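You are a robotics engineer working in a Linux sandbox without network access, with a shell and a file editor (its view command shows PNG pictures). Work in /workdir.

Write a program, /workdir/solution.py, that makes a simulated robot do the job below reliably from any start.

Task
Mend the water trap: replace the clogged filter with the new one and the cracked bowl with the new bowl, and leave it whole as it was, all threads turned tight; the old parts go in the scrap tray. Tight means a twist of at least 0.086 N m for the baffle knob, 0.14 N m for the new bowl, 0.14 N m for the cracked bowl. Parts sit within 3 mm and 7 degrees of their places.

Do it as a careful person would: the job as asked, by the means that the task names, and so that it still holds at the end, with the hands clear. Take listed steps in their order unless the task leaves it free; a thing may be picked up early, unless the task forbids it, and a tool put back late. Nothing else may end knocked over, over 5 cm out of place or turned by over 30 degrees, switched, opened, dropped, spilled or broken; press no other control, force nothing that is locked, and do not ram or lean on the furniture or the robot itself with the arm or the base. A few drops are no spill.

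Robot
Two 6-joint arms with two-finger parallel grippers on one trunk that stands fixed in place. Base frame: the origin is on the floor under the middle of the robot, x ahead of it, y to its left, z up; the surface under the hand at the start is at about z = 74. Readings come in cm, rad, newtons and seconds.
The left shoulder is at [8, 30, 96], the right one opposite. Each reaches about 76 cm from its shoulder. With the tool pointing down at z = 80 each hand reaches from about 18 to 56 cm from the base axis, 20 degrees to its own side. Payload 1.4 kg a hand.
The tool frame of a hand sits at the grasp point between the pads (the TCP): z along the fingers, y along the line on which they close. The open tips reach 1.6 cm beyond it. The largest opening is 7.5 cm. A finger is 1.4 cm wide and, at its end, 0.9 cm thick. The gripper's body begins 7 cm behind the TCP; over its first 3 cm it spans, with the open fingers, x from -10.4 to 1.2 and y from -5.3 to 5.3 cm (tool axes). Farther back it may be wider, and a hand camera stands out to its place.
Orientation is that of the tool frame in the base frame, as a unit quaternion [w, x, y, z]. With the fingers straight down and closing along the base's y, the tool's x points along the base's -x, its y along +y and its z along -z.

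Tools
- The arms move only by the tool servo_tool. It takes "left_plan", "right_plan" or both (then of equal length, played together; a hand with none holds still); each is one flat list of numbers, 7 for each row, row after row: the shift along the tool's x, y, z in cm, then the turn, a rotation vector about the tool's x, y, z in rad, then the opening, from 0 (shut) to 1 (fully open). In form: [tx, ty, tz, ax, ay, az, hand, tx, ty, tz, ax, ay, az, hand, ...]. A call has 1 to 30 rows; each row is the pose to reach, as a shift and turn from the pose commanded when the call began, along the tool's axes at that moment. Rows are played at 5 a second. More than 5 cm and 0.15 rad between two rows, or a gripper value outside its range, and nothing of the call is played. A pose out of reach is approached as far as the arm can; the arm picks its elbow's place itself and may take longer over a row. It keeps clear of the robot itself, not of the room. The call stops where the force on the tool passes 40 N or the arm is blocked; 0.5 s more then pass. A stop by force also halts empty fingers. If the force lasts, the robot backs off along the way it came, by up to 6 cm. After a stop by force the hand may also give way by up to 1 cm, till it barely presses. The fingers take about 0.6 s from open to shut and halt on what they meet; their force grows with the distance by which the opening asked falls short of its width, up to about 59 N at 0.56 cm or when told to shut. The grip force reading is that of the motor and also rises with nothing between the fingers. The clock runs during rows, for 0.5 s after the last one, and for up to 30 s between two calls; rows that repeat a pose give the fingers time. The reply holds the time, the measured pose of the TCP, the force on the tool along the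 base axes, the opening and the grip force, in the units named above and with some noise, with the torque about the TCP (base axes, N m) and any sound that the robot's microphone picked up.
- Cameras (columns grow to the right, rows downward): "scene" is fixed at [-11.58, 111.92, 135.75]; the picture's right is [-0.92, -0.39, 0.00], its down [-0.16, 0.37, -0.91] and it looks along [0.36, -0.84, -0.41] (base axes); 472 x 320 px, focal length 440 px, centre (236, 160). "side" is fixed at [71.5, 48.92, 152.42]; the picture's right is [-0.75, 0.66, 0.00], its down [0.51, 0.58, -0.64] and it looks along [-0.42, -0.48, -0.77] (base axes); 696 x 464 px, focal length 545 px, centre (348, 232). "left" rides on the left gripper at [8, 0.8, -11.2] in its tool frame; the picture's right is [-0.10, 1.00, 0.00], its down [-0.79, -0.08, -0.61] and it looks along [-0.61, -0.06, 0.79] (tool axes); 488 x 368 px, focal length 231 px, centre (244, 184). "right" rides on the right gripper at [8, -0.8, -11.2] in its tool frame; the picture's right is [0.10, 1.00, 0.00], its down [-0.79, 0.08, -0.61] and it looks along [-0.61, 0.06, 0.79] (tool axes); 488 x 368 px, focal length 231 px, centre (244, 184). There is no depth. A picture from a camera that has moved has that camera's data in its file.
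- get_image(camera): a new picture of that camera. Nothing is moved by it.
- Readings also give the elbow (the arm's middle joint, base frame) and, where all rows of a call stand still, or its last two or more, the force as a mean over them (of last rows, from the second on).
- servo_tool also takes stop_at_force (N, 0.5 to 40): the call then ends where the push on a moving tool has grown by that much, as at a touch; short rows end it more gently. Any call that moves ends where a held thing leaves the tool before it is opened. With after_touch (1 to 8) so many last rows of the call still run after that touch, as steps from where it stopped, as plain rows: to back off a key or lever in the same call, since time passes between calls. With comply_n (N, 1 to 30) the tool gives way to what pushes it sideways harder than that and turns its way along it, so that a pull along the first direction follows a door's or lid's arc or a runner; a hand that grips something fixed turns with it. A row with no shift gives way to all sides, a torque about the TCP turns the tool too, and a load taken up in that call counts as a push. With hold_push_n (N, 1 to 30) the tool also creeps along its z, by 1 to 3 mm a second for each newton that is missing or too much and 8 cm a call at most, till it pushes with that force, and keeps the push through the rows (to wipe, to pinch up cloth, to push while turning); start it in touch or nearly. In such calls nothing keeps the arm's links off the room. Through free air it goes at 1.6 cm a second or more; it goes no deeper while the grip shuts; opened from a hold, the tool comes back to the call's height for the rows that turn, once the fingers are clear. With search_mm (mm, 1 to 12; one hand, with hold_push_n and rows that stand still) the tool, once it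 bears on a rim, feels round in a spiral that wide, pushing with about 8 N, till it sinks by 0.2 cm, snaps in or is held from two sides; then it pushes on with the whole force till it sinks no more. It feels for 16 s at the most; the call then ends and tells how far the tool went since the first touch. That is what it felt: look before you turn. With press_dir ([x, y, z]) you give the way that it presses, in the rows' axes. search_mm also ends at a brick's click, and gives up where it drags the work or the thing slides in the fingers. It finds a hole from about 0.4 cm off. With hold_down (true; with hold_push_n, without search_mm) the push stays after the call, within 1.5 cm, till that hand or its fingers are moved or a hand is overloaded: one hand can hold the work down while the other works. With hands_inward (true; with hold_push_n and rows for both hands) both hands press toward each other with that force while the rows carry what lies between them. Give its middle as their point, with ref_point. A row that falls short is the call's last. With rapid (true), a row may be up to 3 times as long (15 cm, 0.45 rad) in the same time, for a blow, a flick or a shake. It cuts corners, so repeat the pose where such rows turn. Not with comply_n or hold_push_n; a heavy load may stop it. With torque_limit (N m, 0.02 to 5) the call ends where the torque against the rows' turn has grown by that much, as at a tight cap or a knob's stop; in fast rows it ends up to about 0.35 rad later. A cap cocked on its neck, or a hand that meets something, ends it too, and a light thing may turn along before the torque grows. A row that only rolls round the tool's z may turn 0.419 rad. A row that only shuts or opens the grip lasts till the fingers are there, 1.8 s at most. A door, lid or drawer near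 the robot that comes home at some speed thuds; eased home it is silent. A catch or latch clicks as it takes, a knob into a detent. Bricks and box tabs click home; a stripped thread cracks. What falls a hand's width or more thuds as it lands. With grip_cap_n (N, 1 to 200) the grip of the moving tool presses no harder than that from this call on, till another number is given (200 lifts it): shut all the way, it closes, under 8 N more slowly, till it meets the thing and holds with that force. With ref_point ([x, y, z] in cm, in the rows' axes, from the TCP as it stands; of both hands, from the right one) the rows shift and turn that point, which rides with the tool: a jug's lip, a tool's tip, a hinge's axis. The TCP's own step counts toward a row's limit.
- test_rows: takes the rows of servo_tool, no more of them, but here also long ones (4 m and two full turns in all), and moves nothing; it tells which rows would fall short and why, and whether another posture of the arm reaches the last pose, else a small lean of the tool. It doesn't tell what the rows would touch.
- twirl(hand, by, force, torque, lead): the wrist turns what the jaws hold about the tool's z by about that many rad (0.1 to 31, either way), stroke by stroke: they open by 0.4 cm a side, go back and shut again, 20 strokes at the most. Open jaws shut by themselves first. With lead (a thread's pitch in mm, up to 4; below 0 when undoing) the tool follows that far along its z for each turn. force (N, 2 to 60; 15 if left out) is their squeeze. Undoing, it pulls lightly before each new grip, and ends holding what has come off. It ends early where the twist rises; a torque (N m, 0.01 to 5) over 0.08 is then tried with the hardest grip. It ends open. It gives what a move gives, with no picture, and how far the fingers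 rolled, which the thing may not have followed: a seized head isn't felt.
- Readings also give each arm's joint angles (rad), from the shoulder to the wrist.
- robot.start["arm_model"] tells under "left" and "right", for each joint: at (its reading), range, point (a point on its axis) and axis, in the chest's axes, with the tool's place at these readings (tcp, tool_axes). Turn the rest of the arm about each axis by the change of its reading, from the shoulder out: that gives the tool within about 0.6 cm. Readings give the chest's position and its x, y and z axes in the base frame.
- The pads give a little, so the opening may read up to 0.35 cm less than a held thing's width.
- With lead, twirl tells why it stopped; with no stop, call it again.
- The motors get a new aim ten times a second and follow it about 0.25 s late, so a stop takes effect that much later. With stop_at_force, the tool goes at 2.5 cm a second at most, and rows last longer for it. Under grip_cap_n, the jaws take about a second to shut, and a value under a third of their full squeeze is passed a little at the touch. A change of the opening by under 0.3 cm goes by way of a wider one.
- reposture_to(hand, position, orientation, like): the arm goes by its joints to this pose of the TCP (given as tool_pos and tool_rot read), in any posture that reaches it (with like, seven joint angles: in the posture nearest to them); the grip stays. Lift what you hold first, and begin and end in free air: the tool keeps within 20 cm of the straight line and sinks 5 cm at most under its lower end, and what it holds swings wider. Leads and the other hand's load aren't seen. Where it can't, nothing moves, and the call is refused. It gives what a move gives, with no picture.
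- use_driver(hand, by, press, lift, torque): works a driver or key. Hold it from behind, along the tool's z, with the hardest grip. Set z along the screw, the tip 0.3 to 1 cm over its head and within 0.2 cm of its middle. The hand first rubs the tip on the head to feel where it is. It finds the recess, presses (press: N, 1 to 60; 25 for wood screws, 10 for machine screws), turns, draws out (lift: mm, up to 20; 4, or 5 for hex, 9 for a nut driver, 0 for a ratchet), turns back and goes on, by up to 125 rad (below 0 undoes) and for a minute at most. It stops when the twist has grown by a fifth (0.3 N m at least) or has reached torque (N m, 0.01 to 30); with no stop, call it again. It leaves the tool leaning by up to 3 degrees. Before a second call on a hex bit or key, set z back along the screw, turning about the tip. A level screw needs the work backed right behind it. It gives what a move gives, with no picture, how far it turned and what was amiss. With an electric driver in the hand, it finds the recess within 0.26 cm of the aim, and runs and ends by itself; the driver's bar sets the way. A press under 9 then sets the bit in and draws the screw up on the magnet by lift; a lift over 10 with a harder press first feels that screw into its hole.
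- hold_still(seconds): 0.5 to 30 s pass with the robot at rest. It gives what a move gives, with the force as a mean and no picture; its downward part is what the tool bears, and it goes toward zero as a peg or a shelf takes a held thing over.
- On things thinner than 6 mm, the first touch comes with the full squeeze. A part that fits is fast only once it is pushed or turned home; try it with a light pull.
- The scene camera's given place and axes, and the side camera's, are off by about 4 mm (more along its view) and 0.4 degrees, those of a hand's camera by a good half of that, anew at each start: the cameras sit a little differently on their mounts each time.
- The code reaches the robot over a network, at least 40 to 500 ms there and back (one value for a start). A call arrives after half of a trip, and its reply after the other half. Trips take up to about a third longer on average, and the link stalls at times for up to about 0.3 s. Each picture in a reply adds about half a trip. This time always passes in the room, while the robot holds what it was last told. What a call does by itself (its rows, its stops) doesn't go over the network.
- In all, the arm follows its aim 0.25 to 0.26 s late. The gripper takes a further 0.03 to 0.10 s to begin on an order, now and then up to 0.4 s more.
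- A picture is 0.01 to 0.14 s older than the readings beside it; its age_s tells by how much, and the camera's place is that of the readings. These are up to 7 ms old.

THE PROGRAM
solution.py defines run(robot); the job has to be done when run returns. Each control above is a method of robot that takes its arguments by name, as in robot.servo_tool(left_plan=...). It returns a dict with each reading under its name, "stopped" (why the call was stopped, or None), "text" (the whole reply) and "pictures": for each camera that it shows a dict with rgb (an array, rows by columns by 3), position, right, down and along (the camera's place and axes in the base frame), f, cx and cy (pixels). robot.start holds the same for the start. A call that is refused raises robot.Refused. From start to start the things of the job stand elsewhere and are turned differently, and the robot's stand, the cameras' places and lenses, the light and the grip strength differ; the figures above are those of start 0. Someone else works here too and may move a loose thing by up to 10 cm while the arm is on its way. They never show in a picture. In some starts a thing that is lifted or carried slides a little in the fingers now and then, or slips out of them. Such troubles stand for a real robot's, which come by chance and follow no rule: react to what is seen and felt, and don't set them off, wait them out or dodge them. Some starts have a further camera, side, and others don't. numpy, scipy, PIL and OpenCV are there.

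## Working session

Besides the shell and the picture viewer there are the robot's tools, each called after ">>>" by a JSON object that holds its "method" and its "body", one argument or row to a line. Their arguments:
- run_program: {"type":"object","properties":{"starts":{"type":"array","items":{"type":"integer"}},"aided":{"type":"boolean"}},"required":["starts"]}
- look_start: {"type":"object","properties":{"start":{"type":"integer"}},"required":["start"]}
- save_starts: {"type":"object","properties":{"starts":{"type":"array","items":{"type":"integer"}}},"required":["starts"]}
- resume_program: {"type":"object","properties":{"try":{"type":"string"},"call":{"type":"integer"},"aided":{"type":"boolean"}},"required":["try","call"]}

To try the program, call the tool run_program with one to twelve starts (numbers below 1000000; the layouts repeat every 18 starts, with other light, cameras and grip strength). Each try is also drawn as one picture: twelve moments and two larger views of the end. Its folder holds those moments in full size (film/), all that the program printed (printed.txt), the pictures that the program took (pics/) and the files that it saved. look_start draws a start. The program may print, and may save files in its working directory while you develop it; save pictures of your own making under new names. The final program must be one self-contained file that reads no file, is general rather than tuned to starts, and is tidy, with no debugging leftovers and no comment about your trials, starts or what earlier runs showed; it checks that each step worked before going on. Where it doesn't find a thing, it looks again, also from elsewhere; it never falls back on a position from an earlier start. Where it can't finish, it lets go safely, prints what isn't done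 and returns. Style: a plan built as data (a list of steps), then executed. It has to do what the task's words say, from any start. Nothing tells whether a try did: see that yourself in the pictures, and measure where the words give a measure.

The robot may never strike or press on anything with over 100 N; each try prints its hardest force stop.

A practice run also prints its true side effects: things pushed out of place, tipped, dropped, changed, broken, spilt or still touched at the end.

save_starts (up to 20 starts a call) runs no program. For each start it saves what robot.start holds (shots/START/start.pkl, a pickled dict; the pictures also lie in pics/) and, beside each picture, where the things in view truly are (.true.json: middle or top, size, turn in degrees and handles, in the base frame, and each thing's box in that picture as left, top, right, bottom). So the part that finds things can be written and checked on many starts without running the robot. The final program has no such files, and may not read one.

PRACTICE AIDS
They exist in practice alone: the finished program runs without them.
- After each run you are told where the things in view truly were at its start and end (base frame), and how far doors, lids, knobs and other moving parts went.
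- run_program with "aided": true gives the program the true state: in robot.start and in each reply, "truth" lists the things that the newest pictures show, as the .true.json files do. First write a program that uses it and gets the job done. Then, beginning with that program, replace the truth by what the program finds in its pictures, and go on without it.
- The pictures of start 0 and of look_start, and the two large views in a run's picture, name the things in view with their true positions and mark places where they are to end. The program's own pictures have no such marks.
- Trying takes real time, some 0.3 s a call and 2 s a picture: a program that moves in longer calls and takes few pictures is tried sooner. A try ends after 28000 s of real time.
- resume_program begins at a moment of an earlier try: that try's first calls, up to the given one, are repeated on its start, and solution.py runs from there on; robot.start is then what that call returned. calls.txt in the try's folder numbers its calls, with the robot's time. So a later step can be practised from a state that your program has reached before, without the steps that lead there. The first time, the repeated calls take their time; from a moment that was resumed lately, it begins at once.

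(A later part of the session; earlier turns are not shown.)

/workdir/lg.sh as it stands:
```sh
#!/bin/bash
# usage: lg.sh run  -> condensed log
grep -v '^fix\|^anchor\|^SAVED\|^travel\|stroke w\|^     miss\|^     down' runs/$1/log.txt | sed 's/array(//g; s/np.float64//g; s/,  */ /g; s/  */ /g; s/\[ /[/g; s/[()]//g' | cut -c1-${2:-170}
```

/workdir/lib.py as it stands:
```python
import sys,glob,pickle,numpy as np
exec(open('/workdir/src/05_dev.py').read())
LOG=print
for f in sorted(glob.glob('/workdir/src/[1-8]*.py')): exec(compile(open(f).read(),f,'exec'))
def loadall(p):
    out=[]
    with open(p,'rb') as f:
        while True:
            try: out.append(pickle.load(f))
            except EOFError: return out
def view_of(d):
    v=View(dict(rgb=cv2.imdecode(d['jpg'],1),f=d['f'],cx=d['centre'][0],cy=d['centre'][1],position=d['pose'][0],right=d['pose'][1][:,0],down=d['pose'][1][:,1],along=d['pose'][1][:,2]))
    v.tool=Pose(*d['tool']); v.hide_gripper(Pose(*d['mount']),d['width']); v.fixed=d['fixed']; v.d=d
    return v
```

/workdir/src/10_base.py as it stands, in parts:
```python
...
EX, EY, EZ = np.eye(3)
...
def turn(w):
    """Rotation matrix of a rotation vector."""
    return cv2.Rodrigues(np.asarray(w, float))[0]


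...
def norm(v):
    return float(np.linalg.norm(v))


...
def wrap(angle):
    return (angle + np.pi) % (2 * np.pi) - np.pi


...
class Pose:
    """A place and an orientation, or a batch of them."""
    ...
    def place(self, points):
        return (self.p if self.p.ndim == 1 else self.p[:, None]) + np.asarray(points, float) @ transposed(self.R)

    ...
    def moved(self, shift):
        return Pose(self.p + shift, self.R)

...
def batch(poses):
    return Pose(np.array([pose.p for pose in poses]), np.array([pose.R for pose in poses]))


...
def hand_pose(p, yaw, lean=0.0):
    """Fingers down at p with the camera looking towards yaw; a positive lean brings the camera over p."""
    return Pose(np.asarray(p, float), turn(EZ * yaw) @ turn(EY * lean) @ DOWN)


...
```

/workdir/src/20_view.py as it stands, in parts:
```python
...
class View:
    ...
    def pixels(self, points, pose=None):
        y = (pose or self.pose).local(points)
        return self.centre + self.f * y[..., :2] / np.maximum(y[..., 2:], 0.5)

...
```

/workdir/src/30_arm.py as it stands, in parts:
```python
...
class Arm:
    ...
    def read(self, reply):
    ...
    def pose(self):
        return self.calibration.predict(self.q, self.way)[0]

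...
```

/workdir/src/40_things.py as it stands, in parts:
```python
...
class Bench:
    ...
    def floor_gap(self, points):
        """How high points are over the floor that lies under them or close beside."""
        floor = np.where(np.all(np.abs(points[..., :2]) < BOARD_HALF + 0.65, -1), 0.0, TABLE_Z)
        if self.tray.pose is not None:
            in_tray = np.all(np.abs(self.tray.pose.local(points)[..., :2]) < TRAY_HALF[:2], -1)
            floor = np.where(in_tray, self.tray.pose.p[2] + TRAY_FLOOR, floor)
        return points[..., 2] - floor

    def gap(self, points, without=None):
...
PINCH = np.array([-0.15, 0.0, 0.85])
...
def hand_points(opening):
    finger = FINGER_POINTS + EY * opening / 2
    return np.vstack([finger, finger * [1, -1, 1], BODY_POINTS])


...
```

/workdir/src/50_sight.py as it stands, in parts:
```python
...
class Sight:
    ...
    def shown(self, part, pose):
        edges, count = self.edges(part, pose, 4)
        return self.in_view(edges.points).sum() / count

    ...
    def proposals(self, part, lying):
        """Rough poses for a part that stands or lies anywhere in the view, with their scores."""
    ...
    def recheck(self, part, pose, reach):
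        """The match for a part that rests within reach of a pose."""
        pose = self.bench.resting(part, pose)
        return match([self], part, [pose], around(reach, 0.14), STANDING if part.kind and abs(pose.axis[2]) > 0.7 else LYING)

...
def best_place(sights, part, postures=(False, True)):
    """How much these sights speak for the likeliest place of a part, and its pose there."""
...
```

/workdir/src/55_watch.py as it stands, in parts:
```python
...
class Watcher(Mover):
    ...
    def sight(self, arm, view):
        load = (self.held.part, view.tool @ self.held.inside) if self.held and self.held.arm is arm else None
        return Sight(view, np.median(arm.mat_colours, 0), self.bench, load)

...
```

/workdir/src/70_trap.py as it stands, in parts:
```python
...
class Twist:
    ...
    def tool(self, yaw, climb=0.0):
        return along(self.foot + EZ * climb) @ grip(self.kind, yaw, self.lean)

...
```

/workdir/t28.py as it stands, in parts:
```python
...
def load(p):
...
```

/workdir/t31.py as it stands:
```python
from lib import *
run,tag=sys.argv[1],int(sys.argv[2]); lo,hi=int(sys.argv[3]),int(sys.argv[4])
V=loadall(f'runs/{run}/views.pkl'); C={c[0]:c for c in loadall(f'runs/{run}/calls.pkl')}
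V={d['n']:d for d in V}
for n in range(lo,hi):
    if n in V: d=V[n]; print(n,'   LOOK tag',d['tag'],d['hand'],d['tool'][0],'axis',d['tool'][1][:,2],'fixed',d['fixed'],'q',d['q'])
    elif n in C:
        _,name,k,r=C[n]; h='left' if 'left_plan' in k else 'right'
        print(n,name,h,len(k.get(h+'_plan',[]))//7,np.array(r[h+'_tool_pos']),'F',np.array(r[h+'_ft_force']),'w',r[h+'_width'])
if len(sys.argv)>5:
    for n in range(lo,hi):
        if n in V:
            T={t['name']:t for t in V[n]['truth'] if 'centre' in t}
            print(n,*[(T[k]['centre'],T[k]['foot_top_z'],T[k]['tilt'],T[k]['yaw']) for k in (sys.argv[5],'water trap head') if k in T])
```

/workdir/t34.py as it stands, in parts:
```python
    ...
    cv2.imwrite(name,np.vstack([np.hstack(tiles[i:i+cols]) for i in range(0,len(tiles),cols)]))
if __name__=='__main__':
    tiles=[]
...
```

```bash
cd /workdir && cat t33.py && grep -n '===== 7' -A22 runs/031_start2/log.txt | sed 's/array(//g; s/np.float64//g; s/,  */ /g; s/  */ /g; s/\[ /[/g; s/[()]//g' | cut -c1-170; python3 t31.py 037_start110 7 185 200; ./lg.sh 037_start110 | grep 'choose new filter\|confirm new filter' | sed -n 1,48p
```

```text
from lib import *
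# crops around a named true thing: run name lo hi
run,name,lo,hi=sys.argv[1],sys.argv[2],int(sys.argv[3]),int(sys.argv[4])
V=[d for d in loadall(f'runs/{run}/views.pkl') if lo<=d['n']<hi]
tiles=[]
for d in V:
    T={t['name']:t for t in d['truth'] if 'centre' in t}
    if name not in T: continue
    v=view_of(d); c=np.array(T[name]['centre'])-d['true_board']
    uv=v.pixels(c[None])[0]; dist=norm(c-v.pose.p)
    if dist>float(sys.argv[5]) or not v.frames(uv): continue
    half=int(2.4*v.f/v.pose.local(c)[2])
    im=cv2.copyMakeBorder(v.rgb.astype(np.uint8)[...,::-1].copy(),300,300,300,300,0)
    x,y=int(uv[0])+300,int(uv[1])+300
    im=cv2.resize(im[y-half:y+half,x-half:x+half],(240,240),interpolation=cv2.INTER_CUBIC)
    im=np.clip(255*(im/255.)**0.7,0,255).astype(np.uint8)
    cv2.putText(im,'%d t%d'%(d['n'],T[name]['tilt']),(2,14),0,0.5,(0,255,255),1)
    tiles.append(im); last=T[name]
print(len(tiles),last)
tiles=tiles[::max(1,len(tiles)//18)][:18]
while len(tiles)%6: tiles.append(np.zeros_like(tiles[0]))
cv2.imwrite('view/crops.png',np.vstack([np.hstack(tiles[i:i+6]) for i in range(0,len(tiles),6)]))
149:===== 7 put the new filter on the stud
150-SAVED 7 at call 186 t=523 cpu 47
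151-choose new filter -inf None
152-choose new filter 2.01 'left' [-12.81 -1.53 1.88] [-0.62 -0.36 -0.7 ] 2.2
153-travel right [-13.08 -36.05 23. ] yaw -0.0 lift 1 short 0.00
154-travel left [-12.81 -1.53 10.5 ] yaw -2.6 lift 2 short 0.00
155-fix left pw 0.81 n 76 surprise 6 [0.16 0.07 -0.08] [0.1 -0.42 0.09]
156- confirm new filter q 0.93 shown 1.00 [-0.23 -0.15 -0.19] 'E[-0.24 -0.13 -0.19] t0'
157-spot scrap tray 0.00 None None
158-spot baffle knob 0.00 None None
159-spot new bowl 0.00 None None
160-no fix left pw 0.00
161- confirm new filter q 0.17 shown 0.91 [0.36 0.04 0.18] 'E[-3.08 2.71 0.18] t0'
162-spot new filter 0.33 [-10.34 -4.75 -0.02] [0. -0.01 1. ] E[-0.13 -0.05 -0.02] t0
163-choose new filter -inf None
164-choose new filter 3.54 'left' [-10.33 -4.36 2.17] [-0. -0.3 -0.96] 2.2
165-travel left [-10.33 -4.36 10.5 ] yaw -1.6 lift 2 short 0.00
166-fix left pw 0.71 n 600 surprise 2 [0.03 0.12 -0.01] [0.11 0.11 0.04]
167- confirm new filter q 0.81 shown 1.00 [0.12 -0.01 -0.01] 'E[-0.01 -0.04 -0.01] t0'
168-spot baffle knob 0.00 None None
169-fix left pw 0.72 n 596 surprise 0 [0.02 0.01 -0.01] [0.02 0.02 0.01]
170- confirm new filter q 0.65 shown 1.00 [-0.01 -0.01 -0.01] 'E[-0.02 -0.03 -0.01] t0'
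171-fix left pw 0.64 n 442 surprise 4 [0.04 0.07 -0.07] [0.09 -0.07 0.05]
185    LOOK tag 6 right [-4.97  1.28 10.98] axis [-0.  0. -1.] fixed True q [ 0.86  0.58  1.55  1.05  1.55 -0.47]
186 servo_tool right 27 [ 22.54 -40.89  98.29] F [ 3.2 -0.2  2.2] w 7.47
187 servo_tool left 30 [31.82  2.9  96.4 ] F [-3.4  1.3 -1.6] w 4.01
188 servo_tool left 13 [23.05 -6.55 85.68] F [-2.   3.2  1.2] w 4.01
189    LOOK tag 7 left [-12.45  -1.49  10.54] axis [-0.66 -0.39 -0.65] fixed False q [ 0.89  0.67  1.53  1.11  0.7  -1.82]
190 servo_tool left 8 [22.34 -6.66 80.19] F [-0.2  0.   1.2] w 4.01
191    LOOK tag 7 left [-13.12  -1.62   5.08] axis [-0.66 -0.38 -0.64] fixed False q [ 0.9   0.77  1.61  0.93  0.7  -1.8 ]
192 servo_tool left 8 [22.44 -6.72 85.6 ] F [ 0.1  1.  -2.5] w 4.01
193 servo_tool left 30 [21.64 -6.53 92.41] F [-1.5  5.5 -0.9] w 7.49
194 servo_tool left 7 [21.71 -6.8  89.56] F [-2.4  5.7 -2. ] w 7.49
195    LOOK tag 7 left [-13.75  -1.81  14.42] axis [-0.  0. -1.] fixed True q [1.08 0.64 1.32 1.19 1.56 0.9 ]
196 servo_tool left 12 [ 23.1  -10.66  89.6 ] F [-2.1  3.2 -0.2] w 7.49
197    LOOK tag 7 left [-12.57  -5.71  14.44] axis [ 0.  0. -1.] fixed True q [1.07 0.68 1.25 1.22 1.56 1.64]
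198 servo_tool left 17 [40.45  2.78 90.05] F [-5.3  4.  -1.7] w 7.49
199    LOOK tag 7 left [ 4.9   7.66 14.97] axis [ 0. -0. -1.] fixed True q [0.61 0.88 0.89 1.38 1.56 0.6 ]
choose new filter -inf None
choose new filter 2.04 'left' [-12.77 -1.51 1.94] [-0.67 -0.39 -0.64] 2.2
 confirm new filter q 0.90 shown 1.00 [-0.51 -0.17 -0.09] 'E[-0.52 -0.15 -0.09] t0'
 confirm new filter q 0.20 shown 0.74 [0.18 0.1 0.11] 'E[-0.35 -0.04 0.11] t0'
choose new filter -inf None
choose new filter 1.44 'left' [-12.82 -1.63 1.94] [-0.67 -0.39 -0.64] 2.2
 confirm new filter q 0.75 shown 1.00 [-0.45 -0.03 -0.1 ] 'E[-0.51 -0.14 -0.1 ] t0'
 confirm new filter q 0.20 shown 0.78 [-0.82 -1.11 -0.25] 'E[-1.33 -1.25 -0.25] t0'
choose new filter -inf None
choose new filter 1.02 'left' [-12.78 -1.53 1.94] [-0.67 -0.39 -0.64] 2.2
 confirm new filter q 0.89 shown 1.00 [-0.43 -0.08 -0.02] 'E[-0.45 -0.08 -0.02] t0'
 confirm new filter q 0.16 shown 0.78 [-0.05 0.04 0.06] 'E[-0.49 -0.04 0.06] t0'
choose new filter -inf None
choose new filter 0.52 'left' [-12.78 -1.54 1.94] [-0.67 -0.39 -0.64] 2.2
 confirm new filter q 0.75 shown 1.00 [-0.57 -0.08 -0.11] 'E[-0.58 -0.1 -0.11] t0'
 confirm new filter q 0.11 shown 0.83 [-1.2 -0.45 -0.18] 'E[-1.78 -0.55 -0.18] t0'
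choose new filter 0.39 'left' [-12.82 -1.63 1.94] [-0.67 -0.39 -0.64] 2.2
 confirm new filter q 0.81 shown 1.00 [-0.46 -0.04 -0.1 ] 'E[-0.52 -0.14 -0.1 ] t0'
 confirm new filter q 0.20 shown 0.81 [-0.66 -0.98 -0.16] 'E[-1.18 -1.12 -0.16] t0'
choose new filter -0.02 'left' [-12.77 -1.51 1.94] [-0.67 -0.39 -0.64] 2.2
 confirm new filter q 0.94 shown 1.00 [-0.46 -0.11 -0.03] 'E[-0.47 -0.09 -0.03] t0'
 confirm new filter q 0.14 shown 0.78 [-0.71 -1.01 -0.17] 'E[-1.18 -1.1 -0.17] t0'
choose new filter -0.53 'left' [-12.78 -1.53 1.94] [-0.67 -0.39 -0.64] 2.2
 confirm new filter q 0.71 shown 1.00 [-0.47 -0.07 -0.02] 'E[-0.49 -0.07 -0.02] t0'
 confirm new filter q 0.22 shown 0.81 [-0.99 -1.19 -0.23] 'E[-1.47 -1.27 -0.23] t0'
choose new filter -1.10 'left' [-12.82 -1.63 1.94] [-0.67 -0.39 -0.64] 2.2
 confirm new filter q 0.72 shown 1.00 [-0.46 0. -0.08] 'E[-0.52 -0.1 -0.08] t0'
 confirm new filter q 0.16 shown 0.78 [-1.01 0.12 -0.12] 'E[-1.53 0.02 -0.12] t0'
choose new filter -inf None
choose new filter -1.97 'left' [-12.76 -1.52 1.94] [-0.67 -0.39 -0.64] 2.2
 confirm new filter q 0.92 shown 1.00 [-0.42 -0.1 -0.01] 'E[-0.43 -0.09 -0.01] t0'
 confirm new filter q 0.13 shown 0.73 [-0.31 0.01 -0.07] 'E[-0.74 -0.09 -0.07] t0'
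choose new filter -inf None
choose new filter -2.49 'left' [-12.77 -1.54 1.94] [-0.67 -0.39 -0.64] 2.2
 confirm new filter q 0.91 shown 1.00 [-0.45 -0.13 -0.05] 'E[-0.47 -0.13 -0.05] t0'
 confirm new filter q 0.17 shown 0.73 [-0.32 -0.89 -0.12] 'E[-0.79 -1.02 -0.12] t0'
choose new filter -inf None
choose new filter -2.97 'left' [-12.77 -1.52 1.94] [-0.67 -0.39 -0.64] 2.2
 confirm new filter q 0.93 shown 1.00 [-0.42 -0.07 -0.01] 'E[-0.44 -0.06 -0.01] t0'
 confirm new filter q 0.14 shown 0.79 [-0.88 -0.21 -0.09] 'E[-1.32 -0.26 -0.09] t0'
choose new filter -inf None
choose new filter -3.47 'left' [-12.77 -1.51 1.94] [-0.67 -0.39 -0.64] 2.2
 confirm new filter q 0.90 shown 1.00 [-0.39 -0.11 -0.01] 'E[-0.4 -0.1 -0.01] t0'
 confirm new filter q 0.17 shown 0.77 [0.4 0.32 0.18] 'E[-0.01 0.23 0.18] t0'
choose new filter -2.89 'left' [-12.76 -1.54 1.94] [-0.67 -0.39 -0.64] 2.2
 confirm new filter q 0.85 shown 1.00 [-0.38 -0.03 -0. ] 'E[-0.38 -0.05 -0. ] t0'
 confirm new filter q 0.18 shown 0.74 [0.32 -0.44 0.16] 'E[-0.06 -0.49 0.16] t0'
choose new filter -3.38 'left' [-12.76 -1.54 1.94] [-0.67 -0.39 -0.64] 2.2
```

```bash
cd /workdir && cat > t41.py <<'EOF'
from lib import *
# full views with the true part's outline: run name n...
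run,name=sys.argv[1],sys.argv[2]; ns=[int(a) for a in sys.argv[3:]]
V={}
with open(f'runs/{run}/views.pkl','rb') as f:
    while True:
        try: d=pickle.load(f)
        except EOFError: break
        if d['n'] in ns: V[d['n']]=d
tiles=[]
for n in ns:
    d=V[n]; v=view_of(d); im=np.clip(255*(v.rgb[...,::-1]/255.)**0.8,0,255).astype(np.uint8).copy()
    T={t['name']:t for t in d['truth'] or [] if 'centre' in t}
    if name in T:
        uv=v.pixels((np.array(T[name]['centre'])-d['true_board'])[None])[0]; cv2.drawMarker(im,(int(uv[0]),int(uv[1])),(0,0,255),0,8,1)
    cv2.putText(im,str(n),(2,14),0,0.5,(0,255,255),1); tiles.append(cv2.resize(im,None,fx=1.4,fy=1.4,interpolation=cv2.INTER_CUBIC))
while len(tiles)%2: tiles.append(np.zeros_like(tiles[0]))
cv2.imwrite('view/full.png',np.vstack([np.hstack(tiles[i:i+2]) for i in range(0,len(tiles),2)]))
EOF
python3 t41.py 037_start110 'new filter' 189 191 195 197
```

```text
(no output)
```

View /workdir/view/full.png

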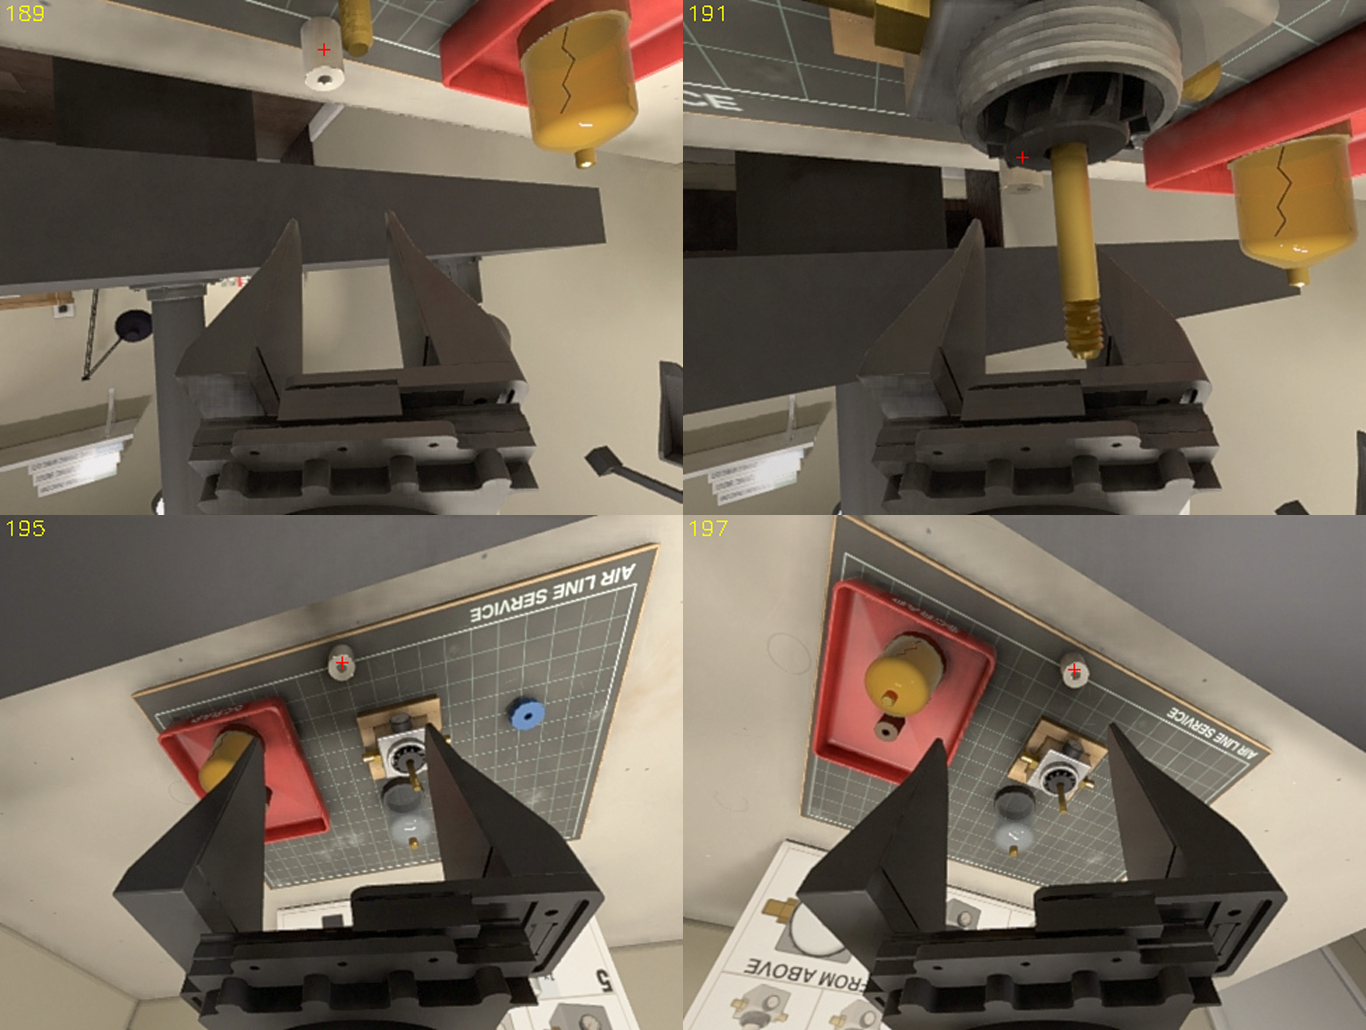

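```bash
cd /workdir && cat t28.py t34.py && cat > t42.py <<'EOF'
exec(open('t28.py').read().replace("__name__=='__main__'","False"))
job=load('runs/037_start110/state_7_185.pkl'); b=job.bench; part=b.parts['new filter']
print(part.pose.p, job.arms[0].calibration.board)
for arm in job.arms:
  for roll in (0,0.08,-0.08,0.14,-0.14):
    yaws=np.arange(72)*np.pi/36
    out=[]
    for lean in (0,0.3,0.55,0.7,0.85,-0.3,-0.55):
        T=[]
        for y in yaws:
            R=hand_pose(np.zeros(3),y,lean).R@turn(EX*roll); T.append(Pose(part.pose.p+EZ*1.4-R@PINCH,R))
        T=batch(T)
        room=np.minimum(arm.room(T),arm.room(T.moved(EZ*4.5)))
        pts=T.place(hand_points(4.05)); gap=np.min([b.gap(pts+EZ*h,part).min(-1) for h in (0,2,4.5)],0); fl=b.floor_gap(pts).min(-1)
        k=np.argmax(np.where(gap>0.3,room,-9))
        out.append('%.2f:y%4d r%.3f g%.1f f%.1f'%(lean,np.degrees(wrap(yaws[k])),room[k],gap[k],fl[k]))
    print(arm.name,roll,' | '.join(out))
EOF
python3 t42.py
```

```text
exec(open('lib.py').read())
import types
def load(p):
    import re
    raw=open(p,'rb').read()
    class U(pickle.Unpickler):
        def find_class(s,m,n):
            if n in globals() and not m.startswith(('numpy','builtins','copyreg','functools')): return globals()[n]
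            return super().find_class(m,n)
    import io
    job,k,n,known=U(io.BytesIO(raw)).load()
    class R: pass
    r=R(); r.known=known; r.board=np.array(known['repair board']['centre'])
    for a in job.arms: a.robot=r
    job.grips_tried=[]
    for nm,p in Bench().parts.items():
        q=job.bench.parts[nm]; q.kind,q.shape,q.marks,q.enough=p.kind,p.shape,p.marks,p.enough
    return job
if __name__=='__main__':
    job=load('runs/029_start16/state_7_198.pkl')
    b=job.bench; part=b.parts['new filter']
    print(part.pose.p, job.arms[0].calibration.board, [(n,p.pose and p.pose.p) for n,p in b.parts.items()])
    for arm in job.arms:
      for spare in (1.3,):
        opening=part.kind.width+spare
        for lean in (-0.55,-0.3,-0.15,0,0.15,0.3,0.42,0.55):
            tools=part.pose@batch([grip(part.kind,s,lean) for s in SPINS])
            low=b.floor_gap(tools.place(hand_points(opening))).min(-1)
            tools=tools.moved(EZ*np.clip(0.22-low,0,0.65)[:,None])
            fl=b.floor_gap(tools.place(hand_points(opening))).min(-1)
            pts=tools.place(hand_points(opening))
            gap=np.min([b.gap(pts+EZ*h,part).min(-1) for h in (0,2.2,4.5)],0)
            room=np.minimum(arm.room(tools),arm.room(tools.moved(EZ*4.5)))
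            for k in range(24):
                if room[k]>-0.1: print(arm.name,'lean',lean,'spin %.2f'%SPINS[k],'low %.2f fl %.2f gap %.2f room %.3f'%(low[k],fl[k],gap[k],room[k]))
from data import *
def run_sights(run,lo,hi,name,maxdist=24):
    vs=[v for v in good_views(run) if v.fixed]; mats=mat_of(vs); last={}
    for v in vs:
        for t in v.d['truth']:
            if 'centre' in t: last[t['name']]=t
        T={t['name']:t for t in v.d['truth'] if 'centre' in t}
        if not lo<=v.d['n']<hi or name not in T: continue
        c=np.array(T[name]['centre'])-v.d['true_board']
        if norm(c-v.pose.p)>maxdist or not v.frames(v.pixels(c[None])[0]): continue
        b=Bench(); b.head.pose=along([-5,1.5,0]); d=dict(v.d,truth=list(last.values()))
        for n,p in b.parts.items(): p.pose=true_pose(d,n)
        b.tray.pose=true_pose(d,'scrap tray')
        s=Sight(v,mats[v.d['hand']],b); s.T=T[name]; s.c=c
        yield s
def sheet(tiles,name='view/crops.png',cols=5):
    tiles=list(tiles)
    while len(tiles)%cols: tiles.append(np.zeros_like(tiles[0]))
    cv2.imwrite(name,np.vstack([np.hstack(tiles[i:i+cols]) for i in range(0,len(tiles),cols)]))
if __name__=='__main__':
    tiles=[]
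    for run,lo,hi,ax in (('032_start12',215,300,unit([0.06,1,0])),('032_start8',205,240,unit([0.58,-0.81,0]))):
        for s in list(run_sights(run,lo,hi,'new filter'))[:24:3]:
            if s.T['tilt']<80: continue
            part=s.bench.parts['new filter']; m=s.recheck(part,along(s.c-ax*1.2,ax),0.5)
            if m.pose is None: continue
            print(s.view.d['n'],'q %.2f'%m.quality,m.pose.place(EZ*1.2)-s.c,[np.round(x.mean(),2) for x in s.fit])
            tiles.append(draw(s,part,m))
    sheet(tiles[:15])
[-13.42  -1.89   0.  ] [35.08 -5.96 75.  ]
right 0 0.00:y  85 r0.014 g1.1 f0.6 | 0.30:y  80 r0.029 g0.3 f0.5 | 0.55:y  90 r0.010 g0.7 f0.2 | 0.70:y  90 r0.009 g0.6 f-0.7 | 0.85:y  95 r-0.071 g0.8 f-2.2 | -0.30:y  90 r0.014 g1.7 f0.5 | -0.55:y  90 r0.014 g1.9 f0.4
right 0.08 0.00:y -69 r0.029 g1.1 f0.4 | 0.30:y  80 r0.005 g0.7 f0.3 | 0.55:y  85 r0.008 g0.6 f0.1 | 0.70:y  85 r0.013 g0.4 f-0.9 | 0.85:y  90 r-0.069 g0.8 f-2.1 | -0.30:y  90 r-0.015 g1.8 f0.3 | -0.55:y  90 r-0.014 g2.0 f0.3
right -0.08 0.00:y  85 r0.039 g0.9 f0.4 | 0.30:y  85 r0.050 g0.4 f0.3 | 0.55:y  95 r-0.009 g0.6 f0.0 | 0.70:y  95 r-0.010 g0.5 f-0.9 | 0.85:y  99 r-0.080 g0.8 f-2.4 | -0.30:y  90 r0.038 g1.5 f0.3 | -0.55:y  90 r0.039 g1.3 f0.2
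right 0.14 0.00:y -65 r0.049 g1.4 f0.3 | 0.30:y  75 r-0.009 g0.4 f0.2 | 0.55:y  80 r-0.001 g0.5 f-0.1 | 0.70:y  80 r0.009 g0.3 f-1.0 | 0.85:y  90 r-0.045 g1.1 f-2.0 | -0.30:y -65 r-0.038 g1.7 f0.1 | -0.55:y  90 r-0.037 g2.0 f0.1
right -0.14 0.00:y  85 r0.058 g0.7 f0.3 | 0.30:y  90 r0.055 g0.6 f0.2 | 0.55:y  95 r0.010 g0.3 f-0.2 | 0.70:y  99 r-0.034 g0.6 f-1.1 | 0.85:y 104 r-0.079 g0.9 f-2.7 | -0.30:y  90 r0.058 g1.3 f0.1 | -0.55:y  90 r0.058 g0.9 f0.1
left 0 0.00:y -90 r0.007 g0.6 f0.6 | 0.30:y-109 r-0.154 g0.5 f0.5 | 0.55:y-115 r-0.211 g0.5 f0.2 | 0.70:y-124 r-0.286 g1.1 f-0.7 | 0.85:y-135 r-0.341 g1.7 f-1.6 | -0.30:y -90 r0.007 g1.7 f0.5 | -0.55:y -90 r0.007 g1.3 f0.4
left 0.08 0.00:y -85 r0.031 g0.5 f0.4 | 0.30:y-115 r-0.159 g0.5 f0.3 | 0.55:y-124 r-0.254 g0.9 f0.0 | 0.70:y-130 r-0.318 g1.0 f-0.9 | 0.85:y-140 r-0.349 g1.6 f-1.8 | -0.30:y -90 r0.032 g1.4 f0.3 | -0.55:y -90 r0.032 g1.0 f0.2
left -0.08 0.00:y -90 r-0.024 g0.8 f0.5 | 0.30:y-109 r-0.183 g0.6 f0.3 | 0.55:y-109 r-0.200 g0.4 f0.3 | 0.70:y-120 r-0.276 g1.0 f-0.6 | 0.85:y-130 r-0.333 g1.7 f-1.5 | -0.30:y -90 r-0.024 g1.9 f0.3 | -0.55:y -90 r-0.024 g1.6 f0.3
left 0.14 0.00:y -80 r0.047 g0.5 f0.3 | 0.30:y-120 r-0.171 g0.6 f0.2 | 0.55:y-130 r-0.268 g0.9 f-0.2 | 0.70:y-135 r-0.312 g1.0 f-1.1 | 0.85:y-145 r-0.359 g1.7 f-1.7 | -0.30:y -90 r0.051 g1.1 f0.1 | -0.55:y -90 r0.051 g0.8 f0.1
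left -0.14 0.00:y -90 r-0.047 g1.2 f0.3 | 0.30:y-104 r-0.169 g0.3 f0.2 | 0.55:y-109 r-0.219 g0.6 f0.2 | 0.70:y-115 r-0.261 g0.8 f-0.5 | 0.85:y-124 r-0.319 g1.6 f-1.7 | -0.30:y -90 r-0.047 g2.1 f0.2 | -0.55:y -90 r-0.047 g1.8 f0.1
```

```bash
cd /workdir && cat data.py && cat > t43.py <<'EOF'
exec(open('t28.py').read().replace("__name__=='__main__'","False"))
job=load('runs/037_start110/state_7_185.pkl'); b=job.bench; part=b.parts['new filter']; true=part.pose; part.pose=None
V={}
with open('runs/037_start110/views.pkl','rb') as f:
    while len(V)<2:
        d=pickle.load(f)
        if d['n'] in (195,197): V[d['n']]=d
arm=job.arms[1]
S=[job.sight(arm,view_of(d)) for d in V.values()]
print(best_place(S,part), [(round(v,2),l,p.p) for v,l,p in best_place.all])
for s in S:
    m=s.recheck(part,true,0.5); print('%.2f %.2f'%(m.quality,m.shown),m.pose.p,[np.round(x.mean(),2) for x in s.fit])
    print([(round(sc,2),p.p) for p,sc in s.proposals(part,False)])
tiles=[]
for s in S:
    uv=s.view.pixels(true.p[None]+EZ*1.2)[0].astype(int); im=s.view.rgb.astype(np.uint8)[uv[1]-25:uv[1]+25,uv[0]-25:uv[0]+25,::-1]
    im=cv2.resize(im,None,fx=10,fy=10,interpolation=cv2.INTER_CUBIC); m=s.recheck(part,true,0.5)
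    for p,h,sh in zip(s.view.pixels(s.last.points),*s.fit): cv2.circle(im,tuple(((p-uv+25)*10).astype(int).tolist()),2,(255*(sh<0.5),255*float(h),255*float(1-h)),-1)
    tiles.append(im)
cv2.imwrite('view/crops.png',np.hstack(tiles))
EOF
python3 t43.py
```

```text
from lib import *
RUNS=['020_start8','023_start1','023_start3','023_start4','023_start16','025_start1','025_start7','025_start13']
KINDS={'cracked bowl':BOWL,'new bowl':BOWL,'baffle knob':KNOB,'new filter':FILTER,'clogged filter':FILTER}
def true_pose(d,name):
    for t in d['truth'] or []:
        if t['name']==name and 'centre' in t:
            c=np.array(t['centre'])-d['true_board']
            if name=='scrap tray': return Pose(c-EZ*1.25,turn(EZ*np.radians(t['yaw']+90)))
            if t['tilt']<=2: return along(c-EZ*Bench().parts[name].shape.height/2)
def good_views(run,step=1):
    V=loadall('runs/%s/views.pkl'%run); out=[]
    for k,d in enumerate(V):
        if k%step: continue
        v=view_of(d); v.k=k; v.run=run
        sh=np.array(V[-1 if d['hand']==V[-1]['hand'] else [i for i,e in enumerate(V) if e['hand']==d['hand']][-1]]['board'])-d['board']
        v.pose=v.pose.moved(-sh); v.tool=v.tool.moved(-sh); v.width=d['width']
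        out.append(v)
    return out

G=np.array(list(itertools.product(np.arange(-12.,13,1.3),np.arange(-4.,18,1.3),[0.])))
def sights(run,step=1,limit=200):
    vs=[v for v in good_views(run) if v.fixed][:limit]; mats={}
    for v in vs:
        uv=v.pixels(G); ok=v.shows(uv)
        if ok.sum()>40: mats.setdefault(v.d['hand'],[]).append(np.median(v.sample(v.rgb,uv[ok]),0))
    last={}
    for v in vs:
        for t in v.d['truth']:
            if 'centre' in t: last[t['name']]=t
        if v.k%step: continue
        b=Bench(); b.head.pose=along([-5,1.5,0]); d=dict(v.d,truth=list(last.values()))
        for n,p in b.parts.items(): p.pose=true_pose(d,n)
        b.tray.pose=true_pose(d,'scrap tray')
        s=Sight(v,np.median(mats[v.d['hand']],0),b); s.fresh=[t['name'] for t in v.d['truth'] if 'centre' in t]
        yield s
def draw(s,part,m,half=None,z=None,true=None):
    v=s.view; e=s.last; hit,shade=s.fit
    uv=v.pixels(e.points); c=(uv.min(0)+uv.max(0))/2; half=half or int(np.ptp(uv,axis=0).max()/2+8); z=z or 300/(2*half)
    x,y=int(c[0])-half,int(c[1])-half
    im=cv2.copyMakeBorder(v.rgb.astype(np.uint8)[...,::-1].copy(),300,300,300,300,0)[y+300:y+300+2*half,x+300:x+300+2*half]
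    im=cv2.resize(im,(300,300),interpolation=cv2.INTER_CUBIC)
    for u,h,sh in zip(uv,hit,shade): cv2.circle(im,tuple(int(a) for a in (u-[x,y])*z),1,(int(255*(1-sh)),int(255*h),int(255*(1-h))),-1)
    return im

import glob as _g
SURVEYS=sorted(r[5:] for r in _g.glob('runs/026_*'))+RUNS
def mat_of(vs):
    mats={}
    for v in vs:
        uv=v.pixels(G); ok=v.shows(uv)
        if ok.sum()>40: mats.setdefault(v.d['hand'],[]).append(np.median(v.sample(v.rgb,uv[ok]),0))
    return {k:np.median(m,0) for k,m in mats.items()}
def survey_of(run):
    vs=good_views(run)[:12]; mats=mat_of(vs); b=Bench(); T={}
    for v in vs:
        for t in v.d['truth']:
            if 'centre' in t: T[t['name']]=np.array(t['centre'])-v.d['true_board']
    return b,[Sight(v,mats[v.d['hand']],b) for v in vs],T
(0.0, None) [(np.float64(-0.11), False, array([11.29, -0.74, -0.  ]))]
0.53 1.00 [-13.42  -1.93   0.06] [np.float64(0.94), np.float32(0.54)]
[(np.float64(0.46), array([-14.13,  15.36,   0.  ])), (np.float64(0.49), array([-14.15,  12.27,   0.  ])), (np.float64(0.51), array([-14.12,  15.98,   0.  ])), (np.float64(0.45), array([-14.12,   9.7 ,   0.  ])), (np.float64(0.33), array([12.48,  1.95,  0.  ])), (np.float64(0.0), array([-3.2 , -0.67,  0.  ])), (np.float64(0.43), array([12.12, -0.48,  0.  ])), (np.float64(0.0), array([-6.1 , -0.67,  0.  ]))]
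0.73 1.00 [-13.39  -1.88  -0.01] [np.float64(0.96), np.float32(0.74)]
[(np.float64(0.47), array([-13.91,  16.88,   0.  ])), (np.float64(0.0), array([-5.72,  3.72,  0.  ])), (np.float64(0.49), array([-13.95,  13.35,   0.  ])), (np.float64(0.0), array([-5.42, -1.15,  0.  ])), (np.float64(0.46), array([16.43, -0.72, -1.  ])), (np.float64(0.23), array([14.63,  0.53,  0.  ])), (np.float64(0.0), array([-3.26, -0.02,  0.  ])), (np.float64(0.02), array([ 3.31, 49.35, -1.  ]))]Traceback (most recent call last):
  File "/workdir/t43.py", line 18, in <module>
    for p,h,sh in zip(s.view.pixels(s.last.points),*s.fit): cv2.circle(im,tuple(((p-uv+25)*10).astype(int).tolist()),2,(255*(sh<0.5),255*float(h),255*float(1-h)),-1)
                                                            ~~~~~~~~~~^^^^^^^^^^^^^^^^^^^^^^^^^^^^^^^^^^^^^^^^^^^^^^^^^^^^^^^^^^^^^^^^^^^^^^^^^^^^^^^^^^^^^^^^^^^^^^^
cv2.error: OpenCV(4.12.0) :-1: error: (-5:Bad argument) in function 'circle'
> Overload resolution failed:
>  - Scalar value for argument 'color' is not numeric
>  - Scalar value for argument 'color' is not numeric
```

```bash
cd /workdir && cat > t44.py <<'EOF'
# how often the true place of a part is among the proposals / is found, from the first views of runs
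exec(open('t28.py').read().replace("__name__=='__main__'","False"))
import os,time
LOG=lambda *a:None
res={}
for run in sorted(r for r in os.listdir('runs') if r[:3] in sys.argv[1].split(',')):
    st=sorted(glob.glob(f'runs/{run}/state_1_*.pkl'))
    if not st: continue
    job=load(st[0]); b=job.bench; V=[]
    with open(f'runs/{run}/views.pkl','rb') as f:
        while True:
            d=pickle.load(f)
            if d['tag']!=0: break
            V.append(d)
    arms={a.name:a for a in job.arms}; S=[]
    for d in V:
        v=view_of(d); sh=arms[d['hand']].calibration.board-d['board']; v.pose=v.pose.moved(-sh); v.tool=v.tool.moved(-sh)
        S.append(job.sight(arms[d['hand']],v))
    out=[]
    for name in ('new filter','new bowl'):
        part=b.parts[name]; true=part.pose; part.pose=None; n=hit=0; rank=[]
        for s in S:
            if s.shown(part,true)>0.8 and norm(s.view.pose.p-true.p)<36:
                n+=1; P=list(s.proposals(part,False)); k=[i for i,(p,sc) in enumerate(P) if norm(p.p-true.p)<0.5]
                hit+=bool(k)
        t=time.time(); v,p=best_place(S,part); t=time.time()-t
        others=[round(float(x[0]),2) for x in best_place.all if norm(x[2].p-true.p)>1]
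        out.append('%s %d/%d vote %.2f err %.2f other %s %.1fs'%(name,hit,n,v,norm(p.p-true.p) if p else 9,max(others,default=None),t)); part.pose=true
    print(run,' | '.join(out),flush=True)
EOF
python3 t44.py 036,037
```

```text
036_start57 new filter 5/5 vote 1.73 err 0.03 other None 1.5s | new bowl 6/6 vote 0.96 err 0.02 other None 2.2s
036_start61 new filter 3/3 vote 1.13 err 0.04 other -1.04 1.5s | new bowl 5/5 vote 1.43 err 0.17 other None 2.2s
036_start62 new filter 3/3 vote 0.67 err 0.03 other None 1.7s | new bowl 4/4 vote 0.90 err 0.03 other None 1.9s
036_start63 new filter 5/5 vote 1.90 err 0.02 other None 1.8s | new bowl 5/5 vote 1.44 err 0.06 other None 2.4s
036_start65 new filter 5/5 vote 1.62 err 0.03 other None 1.5s | new bowl 2/2 vote 0.48 err 0.10 other -1.33 2.3s
036_start68 new filter 1/1 vote 0.53 err 0.03 other -0.14 2.0s | new bowl 1/2 vote 0.57 err 0.08 other -0.29 2.9s
037_start100 new filter 2/2 vote 0.94 err 0.07 other -1.18 3.1s | new bowl 0/0 vote 0.44 err 0.02 other -0.48 3.5s
037_start101 new filter 5/5 vote 1.58 err 0.02 other None 2.2s | new bowl 2/2 vote 0.57 err 0.08 other None 2.7s
037_start102 new filter 6/6 vote 1.89 err 0.03 other None 2.3s | new bowl 5/5 vote 1.40 err 0.07 other None 3.6s
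037_start103 new filter 4/4 vote 1.18 err 0.01 other -0.5 2.5s | new bowl 1/1 vote 0.31 err 0.02 other None 3.0s
037_start104 new filter 0/0 vote 0.48 err 0.04 other -0.13 2.1s | new bowl 1/2 vote 0.50 err 0.09 other -0.26 3.3s
037_start105 new filter 5/5 vote 1.78 err 0.03 other None 2.2s | new bowl 3/4 vote 1.18 err 0.10 other None 3.3s
037_start106 new filter 2/2 vote 0.56 err 0.01 other None 2.0s | new bowl 4/4 vote 0.81 err 0.06 other -0.72 3.1s
037_start107 new filter 5/5 vote 1.19 err 0.04 other -0.9 2.6s | new bowl 4/4 vote 1.18 err 0.10 other None 2.4s
037_start108 new filter 1/1 vote 0.30 err 0.06 other -0.07 2.0s | new bowl 1/2 vote 0.19 err 0.07 other -0.03 12.9s
037_start109 new filter 1/1 vote 0.48 err 0.05 other -0.07 1.6s | new bowl 4/5 vote 1.14 err 0.08 other -0.24 2.6s
037_start110 new filter 0/0 vote 0.33 err 0.04 other -0.15 2.0s | new bowl 5/5 vote 1.26 err 0.02 other None 2.4s
037_start111 new filter 5/5 vote 1.77 err 0.09 other None 1.6s | new bowl 6/6 vote 1.12 err 0.04 other None 3.0s
```

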